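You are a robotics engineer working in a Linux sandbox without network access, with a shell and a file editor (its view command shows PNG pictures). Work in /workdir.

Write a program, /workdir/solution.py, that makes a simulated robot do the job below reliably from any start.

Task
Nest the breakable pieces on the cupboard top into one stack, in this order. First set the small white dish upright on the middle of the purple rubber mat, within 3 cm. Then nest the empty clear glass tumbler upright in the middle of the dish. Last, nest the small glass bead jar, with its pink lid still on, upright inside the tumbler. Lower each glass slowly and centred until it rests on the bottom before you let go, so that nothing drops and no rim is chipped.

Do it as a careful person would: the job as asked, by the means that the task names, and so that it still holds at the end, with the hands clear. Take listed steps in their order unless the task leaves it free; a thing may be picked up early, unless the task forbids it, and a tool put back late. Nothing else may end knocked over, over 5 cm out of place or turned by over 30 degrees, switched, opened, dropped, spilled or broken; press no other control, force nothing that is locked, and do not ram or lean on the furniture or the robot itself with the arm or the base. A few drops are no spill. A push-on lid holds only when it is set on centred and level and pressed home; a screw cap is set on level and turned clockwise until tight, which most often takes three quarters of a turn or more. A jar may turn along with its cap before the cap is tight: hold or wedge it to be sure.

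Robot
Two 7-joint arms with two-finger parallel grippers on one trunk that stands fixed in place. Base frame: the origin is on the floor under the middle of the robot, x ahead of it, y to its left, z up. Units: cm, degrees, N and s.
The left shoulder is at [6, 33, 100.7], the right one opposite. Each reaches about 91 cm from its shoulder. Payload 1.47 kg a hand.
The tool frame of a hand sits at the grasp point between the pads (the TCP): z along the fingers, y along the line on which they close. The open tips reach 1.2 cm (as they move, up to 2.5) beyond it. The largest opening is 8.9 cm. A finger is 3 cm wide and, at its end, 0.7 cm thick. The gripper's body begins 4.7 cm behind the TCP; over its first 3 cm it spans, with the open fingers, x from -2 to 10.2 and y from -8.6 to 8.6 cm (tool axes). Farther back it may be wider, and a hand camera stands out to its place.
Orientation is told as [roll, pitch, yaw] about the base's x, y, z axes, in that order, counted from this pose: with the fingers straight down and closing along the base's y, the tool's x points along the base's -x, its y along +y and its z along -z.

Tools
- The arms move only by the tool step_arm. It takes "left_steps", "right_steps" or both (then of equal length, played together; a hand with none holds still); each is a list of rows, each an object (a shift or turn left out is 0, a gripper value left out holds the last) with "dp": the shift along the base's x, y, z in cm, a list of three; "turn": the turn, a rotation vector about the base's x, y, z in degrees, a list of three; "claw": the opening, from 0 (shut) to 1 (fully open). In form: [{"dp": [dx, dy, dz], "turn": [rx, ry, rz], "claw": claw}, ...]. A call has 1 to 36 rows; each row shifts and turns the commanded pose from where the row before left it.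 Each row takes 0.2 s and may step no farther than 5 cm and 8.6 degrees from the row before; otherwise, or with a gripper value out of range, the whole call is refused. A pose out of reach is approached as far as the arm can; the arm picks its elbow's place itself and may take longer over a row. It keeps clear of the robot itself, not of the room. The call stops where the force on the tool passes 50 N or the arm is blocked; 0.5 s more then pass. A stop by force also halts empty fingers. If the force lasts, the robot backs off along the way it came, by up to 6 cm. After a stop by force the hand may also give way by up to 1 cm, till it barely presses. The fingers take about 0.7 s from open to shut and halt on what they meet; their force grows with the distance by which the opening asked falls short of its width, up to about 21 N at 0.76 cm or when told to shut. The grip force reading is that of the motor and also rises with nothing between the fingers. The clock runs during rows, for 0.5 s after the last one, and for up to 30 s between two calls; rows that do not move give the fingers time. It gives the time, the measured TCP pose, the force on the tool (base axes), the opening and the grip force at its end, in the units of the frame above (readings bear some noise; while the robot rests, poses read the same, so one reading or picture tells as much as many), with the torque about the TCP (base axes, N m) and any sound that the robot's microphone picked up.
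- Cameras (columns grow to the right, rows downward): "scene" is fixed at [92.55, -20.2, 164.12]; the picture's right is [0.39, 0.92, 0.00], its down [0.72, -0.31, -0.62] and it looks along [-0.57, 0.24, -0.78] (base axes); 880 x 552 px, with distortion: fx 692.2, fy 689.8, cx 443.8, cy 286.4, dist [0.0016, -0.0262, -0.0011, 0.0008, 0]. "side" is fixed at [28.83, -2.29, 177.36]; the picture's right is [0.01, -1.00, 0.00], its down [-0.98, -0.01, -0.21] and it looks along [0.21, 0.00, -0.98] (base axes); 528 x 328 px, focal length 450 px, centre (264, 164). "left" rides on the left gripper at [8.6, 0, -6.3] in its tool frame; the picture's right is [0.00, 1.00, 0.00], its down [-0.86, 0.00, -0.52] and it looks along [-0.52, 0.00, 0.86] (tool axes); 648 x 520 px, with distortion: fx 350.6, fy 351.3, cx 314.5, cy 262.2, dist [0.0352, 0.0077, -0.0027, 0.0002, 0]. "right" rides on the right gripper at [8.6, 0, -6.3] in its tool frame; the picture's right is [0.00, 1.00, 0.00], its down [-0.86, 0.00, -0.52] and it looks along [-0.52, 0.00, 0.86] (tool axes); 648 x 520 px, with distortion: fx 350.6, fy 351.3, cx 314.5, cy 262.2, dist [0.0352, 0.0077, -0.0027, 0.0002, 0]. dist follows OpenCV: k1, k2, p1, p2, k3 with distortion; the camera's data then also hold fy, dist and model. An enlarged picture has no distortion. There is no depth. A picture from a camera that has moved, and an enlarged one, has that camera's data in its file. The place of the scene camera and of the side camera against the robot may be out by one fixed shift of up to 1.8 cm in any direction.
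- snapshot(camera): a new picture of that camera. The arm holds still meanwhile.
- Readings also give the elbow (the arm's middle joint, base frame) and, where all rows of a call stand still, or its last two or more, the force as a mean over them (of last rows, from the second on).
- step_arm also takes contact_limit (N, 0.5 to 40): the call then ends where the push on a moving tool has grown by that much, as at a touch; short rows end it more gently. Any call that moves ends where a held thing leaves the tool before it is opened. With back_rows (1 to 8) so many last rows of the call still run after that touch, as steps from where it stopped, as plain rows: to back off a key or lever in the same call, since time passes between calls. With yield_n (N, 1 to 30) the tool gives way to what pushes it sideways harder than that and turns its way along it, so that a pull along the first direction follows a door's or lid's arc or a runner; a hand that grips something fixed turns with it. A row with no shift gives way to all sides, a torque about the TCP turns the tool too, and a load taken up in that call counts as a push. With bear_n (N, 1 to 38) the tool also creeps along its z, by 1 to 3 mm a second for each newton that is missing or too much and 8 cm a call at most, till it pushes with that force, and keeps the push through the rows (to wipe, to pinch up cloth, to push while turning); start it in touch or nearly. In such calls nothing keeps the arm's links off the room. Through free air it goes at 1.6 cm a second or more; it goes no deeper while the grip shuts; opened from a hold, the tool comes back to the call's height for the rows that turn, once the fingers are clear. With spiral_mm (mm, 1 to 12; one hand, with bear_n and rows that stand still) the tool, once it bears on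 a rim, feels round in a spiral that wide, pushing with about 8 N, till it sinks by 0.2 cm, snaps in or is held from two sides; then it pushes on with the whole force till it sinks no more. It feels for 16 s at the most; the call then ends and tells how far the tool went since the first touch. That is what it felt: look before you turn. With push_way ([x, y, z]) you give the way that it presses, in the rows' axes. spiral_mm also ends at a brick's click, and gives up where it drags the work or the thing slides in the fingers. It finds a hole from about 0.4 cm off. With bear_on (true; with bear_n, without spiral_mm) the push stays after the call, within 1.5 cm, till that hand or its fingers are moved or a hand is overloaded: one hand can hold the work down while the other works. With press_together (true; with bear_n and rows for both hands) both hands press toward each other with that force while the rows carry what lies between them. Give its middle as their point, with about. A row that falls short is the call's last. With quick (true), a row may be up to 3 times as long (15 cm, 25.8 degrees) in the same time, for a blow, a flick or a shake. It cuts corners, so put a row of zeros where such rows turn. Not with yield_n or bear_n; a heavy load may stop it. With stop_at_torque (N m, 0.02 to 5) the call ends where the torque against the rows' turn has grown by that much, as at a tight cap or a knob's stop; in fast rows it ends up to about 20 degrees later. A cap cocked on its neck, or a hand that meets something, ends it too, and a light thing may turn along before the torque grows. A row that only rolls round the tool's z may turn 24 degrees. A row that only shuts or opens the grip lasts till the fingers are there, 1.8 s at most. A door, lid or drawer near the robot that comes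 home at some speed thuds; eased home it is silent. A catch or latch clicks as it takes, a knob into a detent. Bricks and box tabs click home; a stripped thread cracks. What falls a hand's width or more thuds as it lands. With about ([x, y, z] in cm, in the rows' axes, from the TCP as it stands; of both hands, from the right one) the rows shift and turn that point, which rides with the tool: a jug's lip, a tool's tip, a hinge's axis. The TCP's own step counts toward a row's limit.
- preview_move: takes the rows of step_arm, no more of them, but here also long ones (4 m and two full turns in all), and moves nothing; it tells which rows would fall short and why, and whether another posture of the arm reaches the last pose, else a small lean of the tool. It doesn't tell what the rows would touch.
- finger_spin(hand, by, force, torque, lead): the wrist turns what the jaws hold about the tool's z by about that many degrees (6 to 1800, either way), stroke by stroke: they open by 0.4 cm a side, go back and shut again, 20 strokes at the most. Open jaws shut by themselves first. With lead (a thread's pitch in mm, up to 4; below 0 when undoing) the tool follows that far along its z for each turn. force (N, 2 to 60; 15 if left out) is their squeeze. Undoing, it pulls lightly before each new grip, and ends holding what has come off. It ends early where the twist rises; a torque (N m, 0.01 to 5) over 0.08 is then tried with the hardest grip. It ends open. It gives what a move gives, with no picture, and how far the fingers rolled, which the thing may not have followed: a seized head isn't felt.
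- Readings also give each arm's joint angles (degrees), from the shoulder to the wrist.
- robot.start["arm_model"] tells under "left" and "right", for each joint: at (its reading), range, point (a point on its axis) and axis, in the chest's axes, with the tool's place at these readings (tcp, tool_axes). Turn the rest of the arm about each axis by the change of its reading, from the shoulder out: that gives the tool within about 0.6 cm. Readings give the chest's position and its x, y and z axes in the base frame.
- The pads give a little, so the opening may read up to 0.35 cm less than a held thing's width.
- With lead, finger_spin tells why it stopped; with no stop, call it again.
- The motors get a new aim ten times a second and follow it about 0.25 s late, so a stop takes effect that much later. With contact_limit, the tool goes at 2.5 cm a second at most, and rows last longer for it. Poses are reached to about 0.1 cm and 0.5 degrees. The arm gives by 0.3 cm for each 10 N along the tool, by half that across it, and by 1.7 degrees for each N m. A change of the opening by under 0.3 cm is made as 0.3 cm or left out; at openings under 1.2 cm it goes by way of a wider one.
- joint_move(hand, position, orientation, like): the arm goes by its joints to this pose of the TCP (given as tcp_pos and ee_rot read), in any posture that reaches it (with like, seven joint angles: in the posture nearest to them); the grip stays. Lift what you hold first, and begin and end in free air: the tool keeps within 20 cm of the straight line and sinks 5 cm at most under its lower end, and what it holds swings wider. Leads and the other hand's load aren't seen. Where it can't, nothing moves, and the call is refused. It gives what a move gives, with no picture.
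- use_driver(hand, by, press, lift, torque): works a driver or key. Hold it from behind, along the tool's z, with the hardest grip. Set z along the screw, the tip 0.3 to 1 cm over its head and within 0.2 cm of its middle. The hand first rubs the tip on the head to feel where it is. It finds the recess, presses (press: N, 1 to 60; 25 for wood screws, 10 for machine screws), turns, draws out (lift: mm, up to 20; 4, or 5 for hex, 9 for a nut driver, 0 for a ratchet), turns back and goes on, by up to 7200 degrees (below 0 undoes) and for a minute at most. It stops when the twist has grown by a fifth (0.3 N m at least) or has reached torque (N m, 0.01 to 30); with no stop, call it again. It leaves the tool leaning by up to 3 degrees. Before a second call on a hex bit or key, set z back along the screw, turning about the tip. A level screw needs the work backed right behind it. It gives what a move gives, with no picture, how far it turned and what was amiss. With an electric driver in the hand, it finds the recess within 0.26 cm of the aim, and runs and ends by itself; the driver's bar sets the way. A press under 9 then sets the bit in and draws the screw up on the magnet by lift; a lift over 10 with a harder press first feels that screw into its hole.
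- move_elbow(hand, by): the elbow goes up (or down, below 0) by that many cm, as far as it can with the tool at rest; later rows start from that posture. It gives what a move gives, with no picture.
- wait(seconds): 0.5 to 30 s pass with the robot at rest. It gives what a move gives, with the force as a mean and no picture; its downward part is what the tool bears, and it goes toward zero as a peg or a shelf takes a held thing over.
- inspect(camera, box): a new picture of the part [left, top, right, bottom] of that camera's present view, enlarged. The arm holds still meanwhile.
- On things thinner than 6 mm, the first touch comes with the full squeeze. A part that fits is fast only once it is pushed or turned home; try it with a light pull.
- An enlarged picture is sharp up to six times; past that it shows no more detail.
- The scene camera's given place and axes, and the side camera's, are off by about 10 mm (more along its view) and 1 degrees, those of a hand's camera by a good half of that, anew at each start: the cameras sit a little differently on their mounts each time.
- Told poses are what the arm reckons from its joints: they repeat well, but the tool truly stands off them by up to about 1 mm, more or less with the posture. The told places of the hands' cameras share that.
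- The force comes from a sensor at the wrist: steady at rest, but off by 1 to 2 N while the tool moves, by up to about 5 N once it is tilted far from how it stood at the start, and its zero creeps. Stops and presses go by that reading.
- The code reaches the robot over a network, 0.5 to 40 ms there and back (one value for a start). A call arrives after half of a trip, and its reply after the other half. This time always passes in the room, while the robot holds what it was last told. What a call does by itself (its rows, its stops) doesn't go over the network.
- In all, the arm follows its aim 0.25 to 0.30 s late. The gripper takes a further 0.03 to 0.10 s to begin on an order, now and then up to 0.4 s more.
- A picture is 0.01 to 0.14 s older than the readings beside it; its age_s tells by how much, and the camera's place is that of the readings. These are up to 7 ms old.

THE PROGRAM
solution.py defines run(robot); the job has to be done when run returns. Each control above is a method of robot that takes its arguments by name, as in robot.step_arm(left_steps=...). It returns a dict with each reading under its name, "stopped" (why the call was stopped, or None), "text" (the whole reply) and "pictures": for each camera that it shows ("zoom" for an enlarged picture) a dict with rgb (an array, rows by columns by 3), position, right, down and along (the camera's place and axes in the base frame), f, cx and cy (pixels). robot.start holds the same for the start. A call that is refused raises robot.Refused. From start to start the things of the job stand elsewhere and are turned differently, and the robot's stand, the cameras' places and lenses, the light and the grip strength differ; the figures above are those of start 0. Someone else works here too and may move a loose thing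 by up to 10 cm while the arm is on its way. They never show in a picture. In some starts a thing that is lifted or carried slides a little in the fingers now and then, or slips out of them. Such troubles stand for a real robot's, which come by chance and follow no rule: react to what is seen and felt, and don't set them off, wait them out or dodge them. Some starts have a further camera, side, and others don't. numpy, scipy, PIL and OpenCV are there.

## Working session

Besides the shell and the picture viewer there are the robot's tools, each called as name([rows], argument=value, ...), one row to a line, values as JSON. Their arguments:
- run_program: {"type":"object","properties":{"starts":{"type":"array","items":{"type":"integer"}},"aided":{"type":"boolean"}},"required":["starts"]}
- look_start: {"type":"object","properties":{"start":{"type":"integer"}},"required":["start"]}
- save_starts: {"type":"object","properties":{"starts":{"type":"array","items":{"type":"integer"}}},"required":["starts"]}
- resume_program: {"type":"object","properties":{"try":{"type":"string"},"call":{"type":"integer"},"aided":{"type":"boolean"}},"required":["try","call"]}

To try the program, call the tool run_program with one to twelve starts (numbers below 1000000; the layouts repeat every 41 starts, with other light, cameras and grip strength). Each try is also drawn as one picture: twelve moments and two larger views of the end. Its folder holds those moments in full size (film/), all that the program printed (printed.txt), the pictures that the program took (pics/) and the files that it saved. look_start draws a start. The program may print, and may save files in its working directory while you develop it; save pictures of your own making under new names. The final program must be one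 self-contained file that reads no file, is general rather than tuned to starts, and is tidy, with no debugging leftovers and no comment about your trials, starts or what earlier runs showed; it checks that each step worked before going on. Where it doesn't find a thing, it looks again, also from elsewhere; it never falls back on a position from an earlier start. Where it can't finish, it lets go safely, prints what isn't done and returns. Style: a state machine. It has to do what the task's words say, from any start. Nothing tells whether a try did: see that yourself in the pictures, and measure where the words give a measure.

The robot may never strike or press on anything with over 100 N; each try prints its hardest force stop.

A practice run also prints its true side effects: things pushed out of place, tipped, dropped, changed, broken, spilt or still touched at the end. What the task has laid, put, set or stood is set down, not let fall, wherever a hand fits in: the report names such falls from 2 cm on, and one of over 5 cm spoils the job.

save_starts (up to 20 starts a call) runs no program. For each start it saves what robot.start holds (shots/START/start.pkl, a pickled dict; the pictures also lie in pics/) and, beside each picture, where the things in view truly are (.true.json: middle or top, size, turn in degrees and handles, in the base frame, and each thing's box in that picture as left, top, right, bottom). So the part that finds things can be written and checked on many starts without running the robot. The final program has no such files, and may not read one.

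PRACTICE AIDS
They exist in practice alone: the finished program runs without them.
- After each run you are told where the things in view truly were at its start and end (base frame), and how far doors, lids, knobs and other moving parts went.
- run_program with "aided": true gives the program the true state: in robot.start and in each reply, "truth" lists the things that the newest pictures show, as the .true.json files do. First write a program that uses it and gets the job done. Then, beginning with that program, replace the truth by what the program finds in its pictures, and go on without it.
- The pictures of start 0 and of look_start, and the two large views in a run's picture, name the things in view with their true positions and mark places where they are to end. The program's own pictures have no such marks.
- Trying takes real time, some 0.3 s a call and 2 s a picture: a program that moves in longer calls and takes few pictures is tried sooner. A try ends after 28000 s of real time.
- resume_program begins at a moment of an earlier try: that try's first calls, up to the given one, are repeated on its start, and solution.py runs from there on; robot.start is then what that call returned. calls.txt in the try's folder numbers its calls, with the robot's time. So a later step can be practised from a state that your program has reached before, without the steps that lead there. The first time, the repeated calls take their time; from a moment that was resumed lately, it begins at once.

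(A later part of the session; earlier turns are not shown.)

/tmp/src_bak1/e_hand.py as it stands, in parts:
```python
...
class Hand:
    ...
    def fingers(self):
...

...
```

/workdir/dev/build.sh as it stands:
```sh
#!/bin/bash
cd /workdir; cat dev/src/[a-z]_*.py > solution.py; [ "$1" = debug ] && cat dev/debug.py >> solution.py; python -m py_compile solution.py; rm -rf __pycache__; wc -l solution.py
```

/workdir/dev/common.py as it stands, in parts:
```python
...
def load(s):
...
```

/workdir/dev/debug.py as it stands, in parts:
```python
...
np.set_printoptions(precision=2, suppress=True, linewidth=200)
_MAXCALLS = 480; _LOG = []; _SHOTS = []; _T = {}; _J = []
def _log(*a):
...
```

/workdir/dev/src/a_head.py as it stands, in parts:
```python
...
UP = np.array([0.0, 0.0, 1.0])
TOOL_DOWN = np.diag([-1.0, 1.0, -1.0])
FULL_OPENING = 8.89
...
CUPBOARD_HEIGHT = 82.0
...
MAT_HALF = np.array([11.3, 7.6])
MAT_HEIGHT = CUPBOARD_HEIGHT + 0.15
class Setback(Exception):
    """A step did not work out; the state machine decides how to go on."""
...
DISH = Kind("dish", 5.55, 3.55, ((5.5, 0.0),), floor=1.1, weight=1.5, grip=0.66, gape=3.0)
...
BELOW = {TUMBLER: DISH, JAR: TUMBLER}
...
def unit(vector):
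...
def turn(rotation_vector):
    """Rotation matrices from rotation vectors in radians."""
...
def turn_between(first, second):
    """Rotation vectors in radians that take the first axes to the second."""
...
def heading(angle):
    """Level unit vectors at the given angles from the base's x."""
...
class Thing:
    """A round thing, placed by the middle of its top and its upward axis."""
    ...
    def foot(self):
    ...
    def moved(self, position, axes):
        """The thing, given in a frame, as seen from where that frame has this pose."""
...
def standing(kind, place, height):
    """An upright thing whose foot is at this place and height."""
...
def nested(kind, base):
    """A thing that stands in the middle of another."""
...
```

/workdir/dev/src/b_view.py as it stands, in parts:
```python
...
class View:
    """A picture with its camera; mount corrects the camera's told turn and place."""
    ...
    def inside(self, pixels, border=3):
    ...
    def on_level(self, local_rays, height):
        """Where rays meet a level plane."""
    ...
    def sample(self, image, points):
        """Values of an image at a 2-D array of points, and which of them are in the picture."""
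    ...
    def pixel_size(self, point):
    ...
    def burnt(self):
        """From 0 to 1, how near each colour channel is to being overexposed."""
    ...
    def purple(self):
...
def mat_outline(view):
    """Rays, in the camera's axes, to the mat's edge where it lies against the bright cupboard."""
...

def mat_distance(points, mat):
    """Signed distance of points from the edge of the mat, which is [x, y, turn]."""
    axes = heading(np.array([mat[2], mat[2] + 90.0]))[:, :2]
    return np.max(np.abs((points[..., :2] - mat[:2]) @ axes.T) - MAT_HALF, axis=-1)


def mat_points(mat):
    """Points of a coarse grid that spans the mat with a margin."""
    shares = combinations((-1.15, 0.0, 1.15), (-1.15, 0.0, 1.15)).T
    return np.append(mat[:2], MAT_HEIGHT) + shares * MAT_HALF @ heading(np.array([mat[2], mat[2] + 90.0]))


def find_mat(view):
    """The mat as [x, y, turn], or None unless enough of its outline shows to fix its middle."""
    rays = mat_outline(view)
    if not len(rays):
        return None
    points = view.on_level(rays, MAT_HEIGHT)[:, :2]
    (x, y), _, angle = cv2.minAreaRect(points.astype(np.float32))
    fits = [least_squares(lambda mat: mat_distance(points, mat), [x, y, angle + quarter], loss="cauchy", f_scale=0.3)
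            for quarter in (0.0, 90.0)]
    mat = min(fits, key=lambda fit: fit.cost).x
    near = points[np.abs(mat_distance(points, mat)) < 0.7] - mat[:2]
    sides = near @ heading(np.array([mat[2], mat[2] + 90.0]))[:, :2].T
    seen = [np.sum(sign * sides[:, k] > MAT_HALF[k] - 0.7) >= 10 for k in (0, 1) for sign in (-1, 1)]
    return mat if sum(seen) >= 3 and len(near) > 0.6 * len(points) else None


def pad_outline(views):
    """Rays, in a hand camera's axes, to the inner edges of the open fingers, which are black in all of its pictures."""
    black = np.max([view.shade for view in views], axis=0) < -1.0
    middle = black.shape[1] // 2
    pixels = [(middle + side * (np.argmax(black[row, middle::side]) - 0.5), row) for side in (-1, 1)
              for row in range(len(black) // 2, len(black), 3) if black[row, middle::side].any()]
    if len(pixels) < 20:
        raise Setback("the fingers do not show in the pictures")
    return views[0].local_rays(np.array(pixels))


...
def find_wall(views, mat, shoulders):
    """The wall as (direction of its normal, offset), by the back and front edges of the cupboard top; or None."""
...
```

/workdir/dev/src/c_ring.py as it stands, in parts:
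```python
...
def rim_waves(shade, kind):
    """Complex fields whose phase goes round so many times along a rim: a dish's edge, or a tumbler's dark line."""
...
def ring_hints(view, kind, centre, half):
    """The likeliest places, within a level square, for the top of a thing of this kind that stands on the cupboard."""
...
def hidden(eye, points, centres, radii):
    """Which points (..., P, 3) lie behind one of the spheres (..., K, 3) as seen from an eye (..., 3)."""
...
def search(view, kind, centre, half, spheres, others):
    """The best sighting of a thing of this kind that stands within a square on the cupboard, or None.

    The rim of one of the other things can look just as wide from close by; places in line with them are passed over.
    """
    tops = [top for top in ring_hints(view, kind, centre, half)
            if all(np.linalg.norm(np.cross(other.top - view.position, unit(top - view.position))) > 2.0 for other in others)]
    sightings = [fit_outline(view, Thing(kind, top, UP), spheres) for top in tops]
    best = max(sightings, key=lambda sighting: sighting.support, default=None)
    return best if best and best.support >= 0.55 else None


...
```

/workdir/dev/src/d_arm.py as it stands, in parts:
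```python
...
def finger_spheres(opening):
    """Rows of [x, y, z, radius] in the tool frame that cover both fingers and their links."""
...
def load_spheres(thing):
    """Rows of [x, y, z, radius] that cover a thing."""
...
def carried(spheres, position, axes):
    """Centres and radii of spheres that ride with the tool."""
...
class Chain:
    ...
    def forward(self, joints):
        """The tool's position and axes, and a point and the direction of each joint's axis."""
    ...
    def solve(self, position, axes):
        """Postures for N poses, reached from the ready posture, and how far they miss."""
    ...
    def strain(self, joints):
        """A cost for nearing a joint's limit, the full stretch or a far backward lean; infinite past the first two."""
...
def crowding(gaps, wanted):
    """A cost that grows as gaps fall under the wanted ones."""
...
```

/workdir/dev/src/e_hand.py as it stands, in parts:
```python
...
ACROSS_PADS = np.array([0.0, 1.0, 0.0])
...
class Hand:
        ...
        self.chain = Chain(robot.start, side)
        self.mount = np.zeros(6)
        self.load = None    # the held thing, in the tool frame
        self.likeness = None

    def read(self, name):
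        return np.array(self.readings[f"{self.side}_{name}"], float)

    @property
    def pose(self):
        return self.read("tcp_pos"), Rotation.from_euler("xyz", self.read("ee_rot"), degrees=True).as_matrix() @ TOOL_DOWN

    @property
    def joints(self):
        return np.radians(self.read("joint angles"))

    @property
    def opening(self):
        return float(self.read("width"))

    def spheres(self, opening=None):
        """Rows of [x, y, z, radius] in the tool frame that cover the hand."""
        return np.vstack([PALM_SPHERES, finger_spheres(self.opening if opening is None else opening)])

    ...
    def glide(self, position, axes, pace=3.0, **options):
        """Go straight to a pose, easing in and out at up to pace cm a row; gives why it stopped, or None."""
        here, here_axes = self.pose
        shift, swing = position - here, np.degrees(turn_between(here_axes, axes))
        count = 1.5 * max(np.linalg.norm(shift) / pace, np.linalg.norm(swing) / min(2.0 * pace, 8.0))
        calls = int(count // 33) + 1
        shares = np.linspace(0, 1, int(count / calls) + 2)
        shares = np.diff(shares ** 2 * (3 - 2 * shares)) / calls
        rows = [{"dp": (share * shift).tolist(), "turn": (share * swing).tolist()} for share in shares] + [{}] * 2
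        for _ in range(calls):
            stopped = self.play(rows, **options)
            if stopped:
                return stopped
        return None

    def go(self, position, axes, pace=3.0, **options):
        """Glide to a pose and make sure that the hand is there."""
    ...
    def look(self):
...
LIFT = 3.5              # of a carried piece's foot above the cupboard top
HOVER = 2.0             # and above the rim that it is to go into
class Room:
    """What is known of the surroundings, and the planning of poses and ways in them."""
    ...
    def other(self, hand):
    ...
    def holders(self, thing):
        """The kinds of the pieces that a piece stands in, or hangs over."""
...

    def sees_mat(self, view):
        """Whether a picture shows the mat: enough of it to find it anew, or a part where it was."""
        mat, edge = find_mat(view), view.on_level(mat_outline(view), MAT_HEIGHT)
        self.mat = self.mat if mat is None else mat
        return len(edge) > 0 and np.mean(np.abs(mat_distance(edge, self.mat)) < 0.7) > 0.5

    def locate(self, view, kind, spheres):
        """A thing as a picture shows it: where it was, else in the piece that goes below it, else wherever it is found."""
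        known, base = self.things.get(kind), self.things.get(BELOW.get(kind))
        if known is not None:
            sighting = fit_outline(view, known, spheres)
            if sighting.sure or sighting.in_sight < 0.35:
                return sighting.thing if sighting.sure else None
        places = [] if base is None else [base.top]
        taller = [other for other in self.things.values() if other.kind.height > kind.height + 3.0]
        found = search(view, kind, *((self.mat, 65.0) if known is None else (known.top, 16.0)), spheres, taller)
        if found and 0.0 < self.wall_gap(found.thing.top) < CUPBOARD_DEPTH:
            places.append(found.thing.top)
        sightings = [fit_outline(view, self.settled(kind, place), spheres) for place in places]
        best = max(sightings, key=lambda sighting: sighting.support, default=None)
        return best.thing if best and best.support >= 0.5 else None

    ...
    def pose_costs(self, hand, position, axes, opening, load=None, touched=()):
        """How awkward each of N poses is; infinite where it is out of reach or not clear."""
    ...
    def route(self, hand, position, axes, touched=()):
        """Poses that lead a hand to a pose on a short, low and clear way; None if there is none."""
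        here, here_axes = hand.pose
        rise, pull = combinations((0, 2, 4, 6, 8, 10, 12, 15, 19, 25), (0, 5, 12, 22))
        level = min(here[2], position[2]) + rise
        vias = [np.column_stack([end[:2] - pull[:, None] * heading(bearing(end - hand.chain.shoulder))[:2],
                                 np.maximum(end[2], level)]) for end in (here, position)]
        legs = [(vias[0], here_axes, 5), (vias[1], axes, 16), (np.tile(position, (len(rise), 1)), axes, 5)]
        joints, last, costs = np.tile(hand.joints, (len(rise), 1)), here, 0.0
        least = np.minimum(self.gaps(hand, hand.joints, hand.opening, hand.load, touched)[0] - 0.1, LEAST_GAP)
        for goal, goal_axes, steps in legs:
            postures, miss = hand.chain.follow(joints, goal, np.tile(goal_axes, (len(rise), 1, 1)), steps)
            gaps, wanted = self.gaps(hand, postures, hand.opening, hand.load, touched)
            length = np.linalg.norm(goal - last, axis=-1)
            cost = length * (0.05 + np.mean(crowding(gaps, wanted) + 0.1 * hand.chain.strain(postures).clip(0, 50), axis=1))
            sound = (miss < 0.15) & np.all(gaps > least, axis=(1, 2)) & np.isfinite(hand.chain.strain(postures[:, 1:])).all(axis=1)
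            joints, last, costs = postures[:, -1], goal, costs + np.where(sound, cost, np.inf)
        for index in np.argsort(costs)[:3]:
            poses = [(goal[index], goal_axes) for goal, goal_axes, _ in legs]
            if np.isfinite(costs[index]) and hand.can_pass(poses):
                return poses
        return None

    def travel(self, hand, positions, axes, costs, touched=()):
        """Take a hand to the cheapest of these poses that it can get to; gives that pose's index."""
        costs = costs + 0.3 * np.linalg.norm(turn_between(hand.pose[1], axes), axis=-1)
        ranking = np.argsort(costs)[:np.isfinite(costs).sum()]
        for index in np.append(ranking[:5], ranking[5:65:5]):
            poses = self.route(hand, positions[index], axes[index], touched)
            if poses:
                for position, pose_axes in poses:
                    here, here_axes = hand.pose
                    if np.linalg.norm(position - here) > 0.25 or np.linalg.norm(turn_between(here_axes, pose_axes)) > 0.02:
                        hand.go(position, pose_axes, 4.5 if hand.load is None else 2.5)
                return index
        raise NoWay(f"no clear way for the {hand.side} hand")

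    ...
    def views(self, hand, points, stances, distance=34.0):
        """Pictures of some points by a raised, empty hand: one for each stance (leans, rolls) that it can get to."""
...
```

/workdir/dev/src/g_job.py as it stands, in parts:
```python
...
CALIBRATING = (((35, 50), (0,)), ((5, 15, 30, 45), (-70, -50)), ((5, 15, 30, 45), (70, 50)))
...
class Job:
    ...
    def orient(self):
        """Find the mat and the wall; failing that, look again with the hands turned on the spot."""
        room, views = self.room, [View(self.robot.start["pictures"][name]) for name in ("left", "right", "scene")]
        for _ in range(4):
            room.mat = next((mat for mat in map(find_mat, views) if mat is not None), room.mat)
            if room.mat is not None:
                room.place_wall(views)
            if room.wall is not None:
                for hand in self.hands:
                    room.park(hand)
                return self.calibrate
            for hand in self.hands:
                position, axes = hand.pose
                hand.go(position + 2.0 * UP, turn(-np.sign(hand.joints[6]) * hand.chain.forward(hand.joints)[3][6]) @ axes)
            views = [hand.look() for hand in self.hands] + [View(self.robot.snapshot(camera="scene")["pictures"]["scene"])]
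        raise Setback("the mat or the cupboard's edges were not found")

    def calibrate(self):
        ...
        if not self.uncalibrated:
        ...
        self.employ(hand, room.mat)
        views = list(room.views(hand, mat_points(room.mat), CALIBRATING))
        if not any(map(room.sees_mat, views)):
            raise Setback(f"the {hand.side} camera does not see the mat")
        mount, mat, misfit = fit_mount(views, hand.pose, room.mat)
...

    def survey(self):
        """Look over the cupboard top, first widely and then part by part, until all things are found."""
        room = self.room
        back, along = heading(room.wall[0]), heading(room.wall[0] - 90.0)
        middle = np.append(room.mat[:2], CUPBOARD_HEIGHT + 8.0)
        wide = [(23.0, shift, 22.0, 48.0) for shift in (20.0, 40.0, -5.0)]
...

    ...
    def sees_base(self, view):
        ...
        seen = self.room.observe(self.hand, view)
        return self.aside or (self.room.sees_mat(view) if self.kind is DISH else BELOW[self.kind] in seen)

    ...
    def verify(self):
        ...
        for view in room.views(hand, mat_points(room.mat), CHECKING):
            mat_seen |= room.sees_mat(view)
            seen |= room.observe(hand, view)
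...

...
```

View /workdir/dev/m.png

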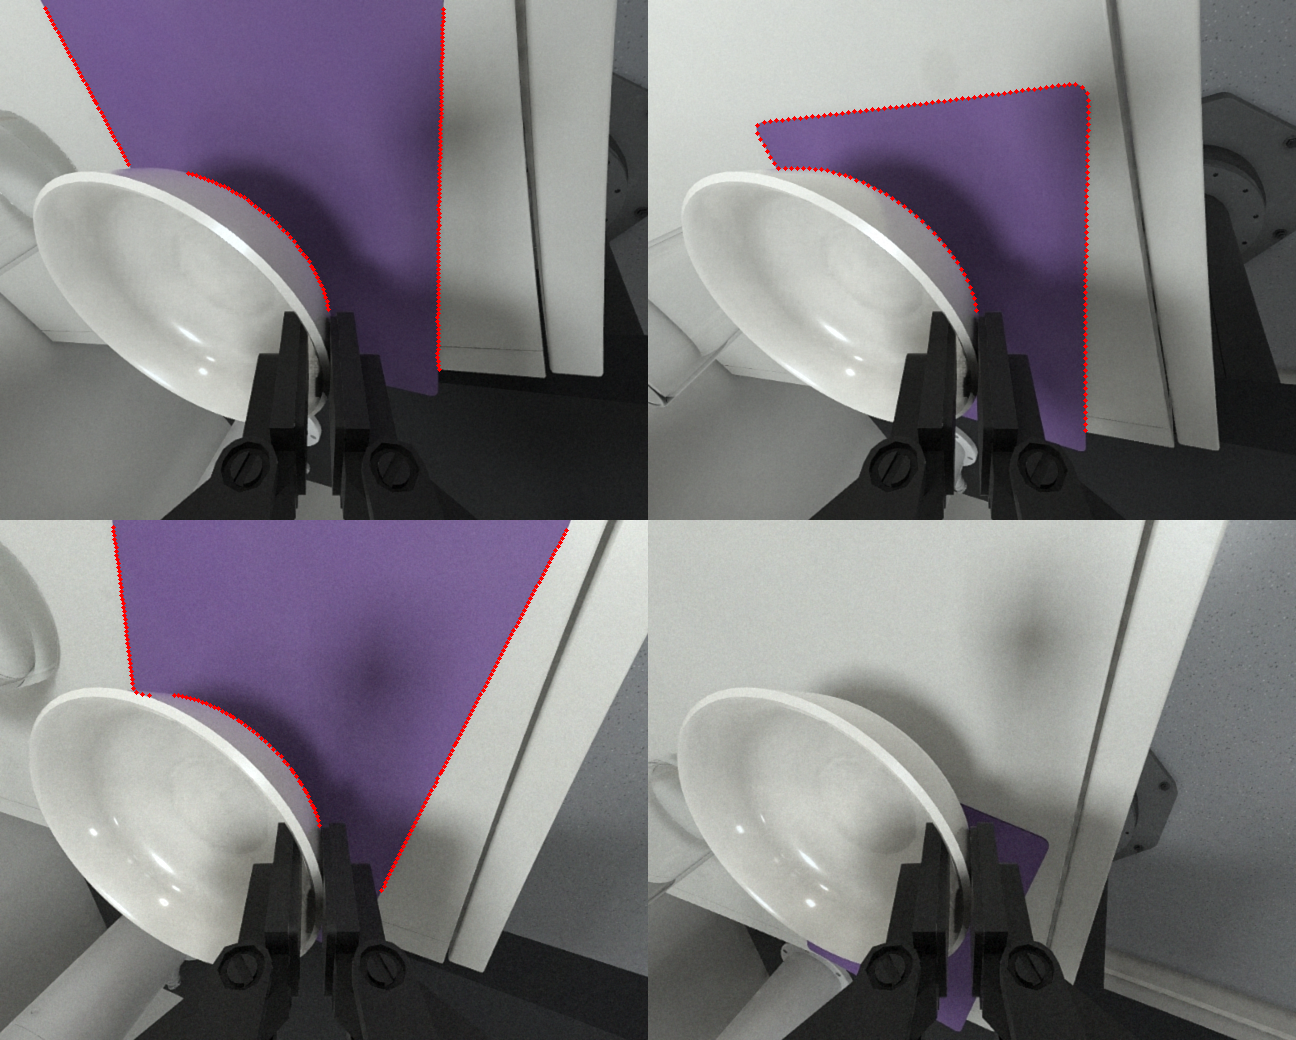

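```bash
cd /workdir; grep -n "find_mat\|sees_mat\|mat_outline" dev/src/*.py dev/debug.py; python - <<'EOF'
p='dev/src/b_view.py'; s=open(p).read()
old=s[s.index('def find_mat(view):'):s.index('def pad_outline(views):')]
new='''def mat_edge(view):
    return view.on_level(mat_outline(view), MAT_HEIGHT)


def marked_sides(edge, mat):
    """Which of the mat's two short and two long sides the points of an edge mark; none, unless most of them fit."""
    beyond = ((edge[:, :2] - mat[:2]) @ mat_axes(mat)[:, :2].T)[..., None] * [-1, 1] - MAT_HALF[:, None]
    distance = beyond.max(axis=(1, 2), keepdims=True)
    counts = np.sum((beyond == distance) & (np.abs(distance) < 0.7), axis=0)
    return (counts >= 10) & (counts.sum() > 0.6 * len(edge))


def find_mat(edge):
    """The mat as [x, y, turn], or None unless these points show enough of its edge to fix its middle."""
    if len(edge) < 30:
        return None
    (x, y), _, angle = cv2.minAreaRect(edge[:, :2].astype(np.float32))
    fits = [least_squares(lambda mat: mat_distance(edge, mat), [x, y, angle + quarter], loss="cauchy", f_scale=0.3)
            for quarter in (0.0, 90.0)]
    mat = min(fits, key=lambda fit: fit.cost).x
    return mat if marked_sides(edge, mat).sum() >= 3 else None


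'''
s=s.replace(old,new)
s=s.replace('''def mat_distance(points, mat):
    """Signed distance of points from the edge of the mat, which is [x, y, turn]."""
    axes = heading(np.array([mat[2], mat[2] + 90.0]))[:, :2]
    return np.max(np.abs((points[..., :2] - mat[:2]) @ axes.T) - MAT_HALF, axis=-1)
''','''def mat_axes(mat):
    """The directions of the long and the short sides of the mat, which is [x, y, turn]."""
    return heading(np.array([mat[2], mat[2] + 90.0]))


def mat_distance(points, mat):
    """Signed distance of points from the edge of the mat."""
    return np.max(np.abs((points[..., :2] - mat[:2]) @ mat_axes(mat)[:, :2].T) - MAT_HALF, axis=-1)
''')
s=s.replace("shares * MAT_HALF @ heading(np.array([mat[2], mat[2] + 90.0]))","shares * MAT_HALF @ mat_axes(mat)")
open(p,'w').write(s)
p='dev/src/e_hand.py'; s=open(p).read()
old=s[s.index('    def sees_mat(self, view):'):s.index('    def locate(self, view')]
new='''    def sees_mat(self, hand, view):
        """Whether a hand's newest picture shows the mat: enough to find it anew, or a short and a long side where they were.

        The outline of what the hand holds is not the mat's.
        """
        edge, (centres, radii) = mat_edge(view), carried(hand.blinds, *hand.pose)
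        edge = edge[~hidden(view.position, edge, centres, radii + 0.7)]
        mat = find_mat(edge)
        self.mat = self.mat if mat is None else mat
        return marked_sides(edge, self.mat).any(axis=1).all()

'''
s=s.replace(old,new); open(p,'w').write(s)
p='dev/src/g_job.py'; s=open(p).read()
s=s.replace("room.mat = next((mat for mat in map(find_mat, views) if mat is not None), room.mat)","room.mat = next((mat for mat in map(find_mat, map(mat_edge, views)) if mat is not None), room.mat)")
s=s.replace('''        views = list(room.views(hand, mat_points(room.mat), CALIBRATING))
        if not any(map(room.sees_mat, views)):
            raise''','''        views, mat_seen = [], False
        for view in room.views(hand, mat_points(room.mat), CALIBRATING):
            views.append(view)
            mat_seen = mat_seen or room.sees_mat(hand, view)
        if not mat_seen:
            raise''')
s=s.replace("self.room.sees_mat(view) if","self.room.sees_mat(self.hand, view) if").replace("mat_seen |= room.sees_mat(view)","mat_seen |= room.sees_mat(hand, view)")
open(p,'w').write(s)
EOF
cat > dev/t_mat2.py <<'EOF'
from t_slide import *
import types, collections
C=collections.Counter(); E=collections.defaultdict(list)
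for run in sorted(glob.glob('../runs/0[12][4-9]*/shots.pkl')):
    S=pickle.load(open(run,'rb')); mat=None
    for s in S:
        t=[t for t in s['truth'] or [] if 'mat' in t['name']]
        if t: mat=np.array(t[0]['centre'][:2]+[t[0]['yaw']+90])
        if mat is None or not (s['state']=='verify' or (s['load'] and s['load'][0]=='dish' and s['state'] in('centre','seek_base'))): continue
        v=View(s['pic'],s['mount']); b=finger_spheres(s['opening'])
        if s['load']: b=np.vstack([b,load_spheres(Thing(DISH,*s['load'][1:]))])
        room=Room([]); room.mat=mat.copy(); r=room.sees_mat(types.SimpleNamespace(blinds=b,pose=s['pose']),v)
        e=np.linalg.norm(room.mat[:2]-mat[:2]); C[s['state'],bool(r),bool(e>0)]+=1
        if e>0: E[s['state']].append(e)
        if e>0.7: print(run,s['n'],s['state'],room.mat,mat)
print(sorted(C.items())); print({k:np.percentile(v,[50,90,100]) for k,v in E.items()})
n=0; E=[]
for d in sorted(glob.glob('../shots/*')):
    st,T=load(int(d.split('/')[-1])); ms=[find_mat(mat_edge(View(st['pictures'][k]))) for k in('left','right','scene')]
    m=next((m for m in ms if m is not None),None)
    if m is None: print('none',d)
    else: E.append(np.linalg.norm(m[:2]-T['mat']['centre'][:2]))
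print(len(E),np.percentile(E,[50,90,100]))
EOF
cd dev; time python t_mat2.py
```

```text
dev/src/b_view.py:108:def mat_outline(view):
dev/src/b_view.py:143:def find_mat(view):
dev/src/b_view.py:145:    rays = mat_outline(view)
dev/src/b_view.py:182:    outlines = [(view.picture, mat_outline(view)) for view in views]
dev/src/e_hand.py:195:    def sees_mat(self, view):
dev/src/e_hand.py:197:        mat, edge = find_mat(view), view.on_level(mat_outline(view), MAT_HEIGHT)
dev/src/g_job.py:86:            room.mat = next((mat for mat in map(find_mat, views) if mat is not None), room.mat)
dev/src/g_job.py:106:        if not any(map(room.sees_mat, views)):
dev/src/g_job.py:247:        return self.aside or (self.room.sees_mat(view) if self.kind is DISH else BELOW[self.kind] in seen)
dev/src/g_job.py:305:            mat_seen |= room.sees_mat(view)
[(('centre', False, False), 21), (('centre', True, False), 13), (('centre', True, True), 75), (('seek_base', True, False), 4), (('seek_base', True, True), 2), (('verify', False, False), 8), (('verify', True, True), 270)]
{'centre': array([0.1 , 0.18, 0.26]), 'verify': array([0.11, 0.18, 0.31]), 'seek_base': array([0.06, 0.08, 0.08])}
141 [0.68 1.15 2.03]
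real	0m21.040s
user	0m18.908s
sys	0m1.945s
```

```bash
cd /workdir; dev/build.sh; python - <<'EOF'
import ast,re,collections
src=open('solution.py').read(); t=ast.parse(src)
words=collections.Counter(re.findall(r'[A-Za-z_]\w*',re.sub(r'""".*?"""|#[^\n]*','',src,flags=re.S)))
defs=set()
for n in ast.walk(t):
    if isinstance(n,(ast.FunctionDef,ast.ClassDef)): defs.add(n.name)
    if isinstance(n,ast.Name) and isinstance(n.ctx,ast.Store): defs.add(n.id)
    if isinstance(n,ast.Attribute) and isinstance(n.ctx,ast.Store): defs.add(n.attr)
    if isinstance(n,ast.arg): defs.add(n.arg)
    if isinstance(n,ast.alias): defs.add(n.name)
print('once:',[d for d in defs if words[d]<2])
for f in ast.walk(t):
    if isinstance(f,ast.FunctionDef):
        st={n.id for n in ast.walk(f) if isinstance(n,ast.Name) and isinstance(n.ctx,ast.Store)}|{a.arg for a in f.args.args}
        ld={n.id for n in ast.walk(f) if isinstance(n,ast.Name) and isinstance(n.ctx,ast.Load)}
        if st-ld-{'_','self'}: print(f.name,st-ld)
print([(i+1,len(l)) for i,l in enumerate(src.split('\n')) if len(l)>125])
EOF
grep -n "\.tilt" solution.py
```

```text
1523 solution.py
once: ['tilt', 'numpy']
[(58, 126), (251, 133), (360, 127), (404, 131), (489, 126), (623, 128), (872, 126), (929, 129), (1015, 131), (1056, 134), (1451, 132)]
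```

```bash
cd /workdir; awk 'length>120 {print FILENAME":"FNR": "$0}' dev/src/*.py
```

```text
dev/src/a_head.py:58: TUMBLER = Kind("tumbler", 4.0, 9.25, ((3.89, 0.0),), floor=1.2, weight=2.9, grip=7.88, gape=8.89, shows_through=((3.3, 8.2),))
dev/src/b_view.py:91:         return (np.maximum(plain, pale) * np.clip((blue + 0.06) / 0.06, 0, 1) * (red < 0.8) * (self.shade > -1.9)).astype(np.float32)
dev/src/b_view.py:113:     if contour is None or cv2.contourArea(contour) * view.pixel_size(view.position * [1, 1, 0] + MAT_HEIGHT * UP) ** 2 < 25:
dev/src/b_view.py:200:         on_mat = [mat_distance(View(picture, values[:6]).on_level(rays, MAT_HEIGHT), values[6:]) for picture, rays in outlines]
dev/src/b_view.py:216:     """Places and normal directions of the edges in a picture, laid onto the cupboard top; the black fingers are left out."""
dev/src/b_view.py:219:     usable = ndimage.binary_erosion(seen & ~view.sample(view.purple.astype(np.uint8), grid)[0].astype(bool), iterations=3)
dev/src/b_view.py:244:     back = np.array([sum(line_lengths(points - middle, normals, angle, offsets) for points, normals in edges) for angle in angles])
dev/src/c_ring.py:10:         slope = sum(part * ndimage.gaussian_filter(shade, 0.8, order=order) for part, order in ((1, (1, 0)), (1j, (0, 1))))
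dev/src/c_ring.py:11:         return (-slope / np.hypot(np.abs(slope), 0.006) / 3, 1), (2 * (slope / np.hypot(np.abs(slope), 0.003)) ** 2 / 3, 2)
dev/src/c_ring.py:31:                     for wave, order in rim_waves(shade, kind) for part, weight in ((wave.real, np.cos), (wave.imag, np.sin)))
dev/src/c_ring.py:64:         return np.where(darkening.max(axis=1, keepdims=True) > 1.0, darkening, -0.5 * darkening)   # a glare may lie behind it
dev/src/c_ring.py:91:     in_sight = inside.all(axis=1) & ~hidden(view.position, expected, *spheres) & (marked | (burnt.mean(axis=(1, 2)) < 0.9))
dev/src/c_ring.py:99:         return np.where(np.arange(len(squares)) < count, [np.log1p(squares), 1 / (1 + squares), -1 / (1 + squares) ** 2],
dev/src/c_ring.py:147:             if all(np.linalg.norm(np.cross(other.top - view.position, unit(top - view.position))) > 2.0 for other in others)]
dev/src/d_arm.py:20:     bend = np.array([np.interp(opening, [0, 1.8, 6.1, 8.9], along) for along in ([5.4, 6, 7.7, 8.6], [-3.9, -4.2, -5.5, -6.7])])
dev/src/d_arm.py:89:                 change = columns @ np.linalg.solve(np.swapaxes(columns, 1, 2) @ columns + 3e-4 * np.eye(6), error[..., None])
dev/src/e_hand.py:27:         return self.read("tcp_pos"), Rotation.from_euler("xyz", self.read("ee_rot"), degrees=True).as_matrix() @ TOOL_DOWN
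dev/src/e_hand.py:78:             if np.linalg.norm(here - position) < 0.3 and np.linalg.norm(turn_between(here_axes, axes)) < np.radians(1.5):
dev/src/e_hand.py:136:             shifts, turns = slides[:, :2] @ [down, np.cross(ACROSS_PADS, down)], turn(np.radians(slides[:, 2:]) * ACROSS_PADS)
dev/src/e_hand.py:138:             return scores.max(), slides[scores.argmax()], self.load.moved(shifts[scores.argmax()], turns[scores.argmax()])
dev/src/e_hand.py:174:         self.wall = find_wall(self.overviews, self.mat, np.array([hand.chain.shoulder for hand in self.hands])) or self.wall
dev/src/e_hand.py:193:         return max([self.things[kind].top[2] + HOVER for kind in self.holders(thing)] + [CUPBOARD_HEIGHT + LIFT]) - thing.foot[2]
dev/src/e_hand.py:196:         """Whether a hand's newest picture shows the mat: enough to find it anew, or a short and a long side where they were.
dev/src/e_hand.py:207:         """A thing as a picture shows it: where it was, else in the piece that goes below it, else wherever it is found."""
dev/src/e_hand.py:254:             found += [(thing_gaps(thing, centres, sizes), 2.0) for kind, thing in self.things.items() if kind not in touched]
dev/src/e_hand.py:278:             cost = length * (0.05 + np.mean(crowding(gaps, wanted) + 0.1 * hand.chain.strain(postures).clip(0, 50), axis=1))
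dev/src/e_hand.py:279:             sound = (miss < 0.15) & np.all(gaps > least, axis=(1, 2)) & np.isfinite(hand.chain.strain(postures[:, 1:])).all(axis=1)
dev/src/e_hand.py:296:                     if np.linalg.norm(position - here) > 0.25 or np.linalg.norm(turn_between(here_axes, pose_axes)) > 0.02:
dev/src/e_hand.py:320:             self.travel(hand, positions, axes, self.pose_costs(hand, positions, axes, hand.opening, hand.load) + 0.02 * np.abs(turns))
dev/src/g_job.py:54:         return standing(kind, self.room.mat, MAT_HEIGHT) if kind is DISH else nested(kind, self.room.things[BELOW[kind]])
dev/src/g_job.py:95:                 hand.go(position + 2.0 * UP, turn(-np.sign(hand.joints[6]) * hand.chain.forward(hand.joints)[3][6]) @ axes)
dev/src/g_job.py:96:             views = [hand.look() for hand in self.hands] + [View(self.robot.snapshot(camera="scene")["pictures"]["scene"])]
dev/src/g_job.py:289:                 raise Setback(f"the {kind.name} came to rest {left:.1f} cm too high" if borne else f"nothing bears the {kind.name}")
dev/src/g_job.py:357:         print("Not done: " + "; ".join(undone) + "." if undone else "Done: dish, tumbler and jar are nested on the mat.")
```

```bash
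cd /workdir; cp -r dev/src /tmp/src_before_tidy; python - <<'EOF'
def rep(p, pairs):
    p='dev/src/'+p; s=open(p).read()
    for a,b in pairs:
        assert s.count(a)==1,(p,a,s.count(a))
        s=s.replace(a,b)
    open(p,'w').write(s)
rep('a_head.py',[
('weight=2.9, grip=7.88, gape=8.89, shows_through=((3.3, 8.2),))','weight=2.9, grip=7.88, gape=FULL_OPENING,\n               shows_through=((3.3, 8.2),))'),
('''    @property
    def tilt(self):
        return np.degrees(np.arccos(np.clip(self.axis[2], -1.0, 1.0)))

''',''),
])
rep('b_view.py',[
('''        return (np.maximum(plain, pale) * np.clip((blue + 0.06) / 0.06, 0, 1) * (red < 0.8) * (self.shade > -1.9)).astype(np.float32)
''','''        possible = np.clip((blue + 0.06) / 0.06, 0, 1) * (red < 0.8) * (self.shade > -1.9)
        return (np.maximum(plain, pale) * possible).astype(np.float32)
'''),
('''    if contour is None or cv2.contourArea(contour) * view.pixel_size(view.position * [1, 1, 0] + MAT_HEIGHT * UP) ** 2 < 25:
''','''    pixel = view.pixel_size(np.append(view.position[:2], MAT_HEIGHT))
    if contour is None or cv2.contourArea(contour) * pixel ** 2 < 25:
'''),
('''        on_mat = [mat_distance(View(picture, values[:6]).on_level(rays, MAT_HEIGHT), values[6:]) for picture, rays in outlines]
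''','''        on_mat = [mat_distance(View(picture, values[:6]).on_level(rays, MAT_HEIGHT), values[6:])
                  for picture, rays in outlines]
'''),
('laid onto the cupboard top; the black fingers are left out."""','laid onto the cupboard top, without the fingers."""'),
('''    usable = ndimage.binary_erosion(seen & ~view.sample(view.purple.astype(np.uint8), grid)[0].astype(bool), iterations=3)
''','''    on_mat = view.sample(view.purple.astype(np.uint8), grid)[0].astype(bool)
    usable = ndimage.binary_erosion(seen & ~on_mat, iterations=3)
'''),
('''for points, normals in edges) for angle in angles])''','''for points, normals in edges)
                     for angle in angles])'''),
])
rep('c_ring.py',[
('''        slope = sum(part * ndimage.gaussian_filter(shade, 0.8, order=order) for part, order in ((1, (1, 0)), (1j, (0, 1))))
        return (-slope / np.hypot(np.abs(slope), 0.006) / 3, 1), (2 * (slope / np.hypot(np.abs(slope), 0.003)) ** 2 / 3, 2)
''','''        along_x, along_y = (ndimage.gaussian_filter(shade, 0.8, order=order) for order in ((1, 0), (0, 1)))
        slope = along_x + 1j * along_y
        darker_outside = -slope / np.hypot(np.abs(slope), 0.006)
        either_way = (slope / np.hypot(np.abs(slope), 0.003)) ** 2
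        return (darker_outside / 3, 1), (2 * either_way / 3, 2)
'''),
('''                    for wave, order in rim_waves(shade, kind) for part, weight in''','''                    for wave, order in rim_waves(shade, kind)
                    for part, weight in'''),
('''        return np.where(darkening.max(axis=1, keepdims=True) > 1.0, darkening, -0.5 * darkening)   # a glare may lie behind it
''','''        # Against a glare the dish is the darker side.
        return np.where(darkening.max(axis=1, keepdims=True) > 1.0, darkening, -0.5 * darkening)
'''),
('''    in_sight = inside.all(axis=1) & ~hidden(view.position, expected, *spheres) & (marked | (burnt.mean(axis=(1, 2)) < 0.9))
''','''    readable = marked | (burnt.mean(axis=(1, 2)) < 0.9)
    in_sight = readable & inside.all(axis=1) & ~hidden(view.position, expected, *spheres)
'''),
('''        return np.where(np.arange(len(squares)) < count, [np.log1p''','''        return np.where(np.arange(len(squares)) < count,
                        [np.log1p'''),
('''    tops = [top for top in ring_hints(view, kind, centre, half)
            if all(np.linalg.norm(np.cross(other.top - view.position, unit(top - view.position))) > 2.0 for other in others)]
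''','''    def in_line(top, other):
        return np.linalg.norm(np.cross(other.top - view.position, unit(top - view.position))) <= 2.0

    tops = [top for top in ring_hints(view, kind, centre, half) if not any(in_line(top, other) for other in others)]
'''),
])
rep('d_arm.py',[
('''along) for along in ([5.4''','''along)
                     for along in ([5.4'''),
('''                change = columns @ np.linalg.solve(np.swapaxes(columns, 1, 2) @ columns + 3e-4 * np.eye(6), error[..., None])
''','''                damped = np.swapaxes(columns, 1, 2) @ columns + 3e-4 * np.eye(6)
                change = columns @ np.linalg.solve(damped, error[..., None])
'''),
])
rep('e_hand.py',[
('''        return self.read("tcp_pos"), Rotation.from_euler("xyz", self.read("ee_rot"), degrees=True).as_matrix() @ TOOL_DOWN
''','''        turned = Rotation.from_euler("xyz", self.read("ee_rot"), degrees=True).as_matrix()
        return self.read("tcp_pos"), turned @ TOOL_DOWN
'''),
('''    def spheres(self, opening=None):''','''    def is_at(self, position, axes, distance, angle):
        here, here_axes = self.pose
        swing = np.degrees(np.linalg.norm(turn_between(here_axes, axes)))
        return np.linalg.norm(here - position) < distance and swing < angle

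    def spheres(self, opening=None):'''),
('''            here, here_axes = self.pose
            if np.linalg.norm(here - position) < 0.3 and np.linalg.norm(turn_between(here_axes, axes)) < np.radians(1.5):
''','''            if self.is_at(position, axes, 0.3, 1.5):
'''),
('''            shifts, turns = slides[:, :2] @ [down, np.cross(ACROSS_PADS, down)], turn(np.radians(slides[:, 2:]) * ACROSS_PADS)
''','''            shifts = slides[:, :2] @ [down, np.cross(ACROSS_PADS, down)]
            turns = turn(np.radians(slides[:, 2:]) * ACROSS_PADS)
'''),
('''            return scores.max(), slides[scores.argmax()], self.load.moved(shifts[scores.argmax()], turns[scores.argmax()])
''','''            best = scores.argmax()
            return scores[best], slides[best], self.load.moved(shifts[best], turns[best])
'''),
('''        self.wall = find_wall(self.overviews, self.mat, np.array([hand.chain.shoulder for hand in self.hands])) or self.wall
''','''        shoulders = np.array([hand.chain.shoulder for hand in self.hands])
        self.wall = find_wall(self.overviews, self.mat, shoulders) or self.wall
'''),
('''        return max([self.things[kind].top[2] + HOVER for kind in self.holders(thing)] + [CUPBOARD_HEIGHT + LIFT]) - thing.foot[2]
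''','''        levels = [CUPBOARD_HEIGHT + LIFT] + [self.things[kind].top[2] + HOVER for kind in self.holders(thing)]
        return max(levels) - thing.foot[2]
'''),
('''enough to find it anew, or a short and a long side where they were.

        The outline of what the hand holds is not the mat's.
''','''enough to find it anew, or a corner's sides in place.

        The outline of what the hand holds is left out.
'''),
('"""A thing as a picture shows it: where it was, else in the piece that goes below it, else wherever it is found."""','"""A thing as a picture shows it: where it was, else in the piece that goes below it or wherever it is found."""'),
('''2.0) for kind, thing in self.things.items() if kind not in touched]''','''2.0)
                      for kind, thing in self.things.items() if kind not in touched]'''),
('''            length = np.linalg.norm(goal - last, axis=-1)
            cost = length * (0.05 + np.mean(crowding(gaps, wanted) + 0.1 * hand.chain.strain(postures).clip(0, 50), axis=1))
            sound = (miss < 0.15) & np.all(gaps > least, axis=(1, 2)) & np.isfinite(hand.chain.strain(postures[:, 1:])).all(axis=1)
''','''            length, strain = np.linalg.norm(goal - last, axis=-1), hand.chain.strain(postures)
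            cost = length * (0.05 + np.mean(crowding(gaps, wanted) + 0.1 * strain.clip(0, 50), axis=1))
            sound = (miss < 0.15) & np.all(gaps > least, axis=(1, 2)) & np.isfinite(strain[:, 1:]).all(axis=1)
'''),
('''                for position, pose_axes in poses:
                    here, here_axes = hand.pose
                    if np.linalg.norm(position - here) > 0.25 or np.linalg.norm(turn_between(here_axes, pose_axes)) > 0.02:
                        hand.go(position, pose_axes, 4.5 if hand.load is None else 2.5)
''','''                for pose in poses:
                    if not hand.is_at(*pose, 0.25, 1.15):
                        hand.go(*pose, 4.5 if hand.load is None else 2.5)
'''),
('''        try:
            self.travel(hand, positions, axes, self.pose_costs(hand, positions, axes, hand.opening, hand.load) + 0.02 * np.abs(turns))
''','''        costs = self.pose_costs(hand, positions, axes, hand.opening, hand.load) + 0.02 * np.abs(turns)
        try:
            self.travel(hand, positions, axes, costs)
'''),
])
rep('g_job.py',[
('''        return standing(kind, self.room.mat, MAT_HEIGHT) if kind is DISH else nested(kind, self.room.things[BELOW[kind]])
''','''        room = self.room
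        return standing(kind, room.mat, MAT_HEIGHT) if kind is DISH else nested(kind, room.things[BELOW[kind]])
'''),
('''                position, axes = hand.pose
                hand.go(position + 2.0 * UP, turn(-np.sign(hand.joints[6]) * hand.chain.forward(hand.joints)[3][6]) @ axes)
            views = [hand.look() for hand in self.hands] + [View(self.robot.snapshot(camera="scene")["pictures"]["scene"])]
''','''                (position, axes), last_axis = hand.pose, hand.chain.forward(hand.joints)[3][6]
                hand.go(position + 2.0 * UP, turn(-np.sign(hand.joints[6]) * last_axis) @ axes)
            views = [hand.look() for hand in self.hands]
            views.append(View(self.robot.snapshot(camera="scene")["pictures"]["scene"]))
'''),
('''                raise Setback(f"the {kind.name} came to rest {left:.1f} cm too high" if borne else f"nothing bears the {kind.name}")
''','''                raise Setback(f"the {kind.name} rests {left:.1f} cm too high" if borne else f"nothing bears the {kind.name}")
'''),
('''        print("Not done: " + "; ".join(undone) + "." if undone else "Done: dish, tumbler and jar are nested on the mat.")
''','''        print(f"Not done: {'; '.join(undone)}." if undone else "Done: dish, tumbler and jar are nested on the mat.")
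'''),
('''                raise Setback(f"the {kind.name} rests {left:.1f} cm too high" if borne else f"nothing bears the {kind.name}")
''','''                raise Setback(f"the {kind.name} " + (f"rests {left:.1f} cm too high" if borne else "meets no bottom"))
'''),
])
s=open('dev/debug.py').read()
s=s.replace("_MAXCALLS = 480;","Thing.tilt = property(lambda t: np.degrees(np.arccos(np.clip(t.axis[2], -1.0, 1.0))))\n_MAXCALLS = 480;")
open('dev/debug.py','w').write(s)
EOF
awk 'length>120 {print FILENAME":"FNR": "$0}' dev/src/*.py; cd dev; python t_mat2.py; cat t_search.py | head -30
```

```text
[(('centre', False, False), 21), (('centre', True, False), 13), (('centre', True, True), 75), (('seek_base', True, False), 4), (('seek_base', True, True), 2), (('verify', False, False), 8), (('verify', True, True), 270)]
{'centre': array([0.1 , 0.18, 0.26]), 'verify': array([0.11, 0.18, 0.31]), 'seek_base': array([0.06, 0.08, 0.08])}
141 [0.68 1.15 2.03]
from t_show import *
R={}; rng=np.random.default_rng(1)
for run in sorted(glob.glob('../runs/0*/shots.pkl')):
  if int(run[8:11])<17: continue
  S=pickle.load(open(run,'rb'))[:30]
  for s in S:
    T=true_things(s['truth'] or []); T.pop(BOTTLE,None)
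    if s['load'] or s['state'] in('grip','verify'): continue
    v=View(s['pic'],s['mount']); sp=carried(finger_spheres(s['opening']),*s['pose'])
    for k in PIECES:
        O=[o for o in T.values() if o.kind.height>k.height+3]
        if k not in T: 
            f=search(v,k,[65,0],65.,sp,O); R.setdefault((k.name,'absent'),[]).append(f is not None)
            if f: print('FALSE?',run,s['n'],k.name,f.thing.top,f.support)
            continue
        if T[k].foot[2]>82.5: continue
        f=fit_outline(v,T[k],sp)
        g=search(v,k,[65,0],65.,sp,O)
        if g and g.thing.apart(T[k].top)>.7: print('WRONG',run,s['n'],k.name,g.thing.top-T[k].top,g.support)
        if f.support<.6: continue
        if g is None: print('MISS',run,s['n'],s['state'],k.name,f.support)
        R.setdefault((k.name,'present'),[]).append(g is not None)
for k,r in R.items(): print(k,len(r),np.sum(r))
```

```bash
cd /workdir; dev/build.sh; grep -c "_log\|pickle\|open(" solution.py; md5sum solution.py
```

```text
1548 solution.py
0
acd9801b4d15de3592cf7088c3540711  solution.py
```

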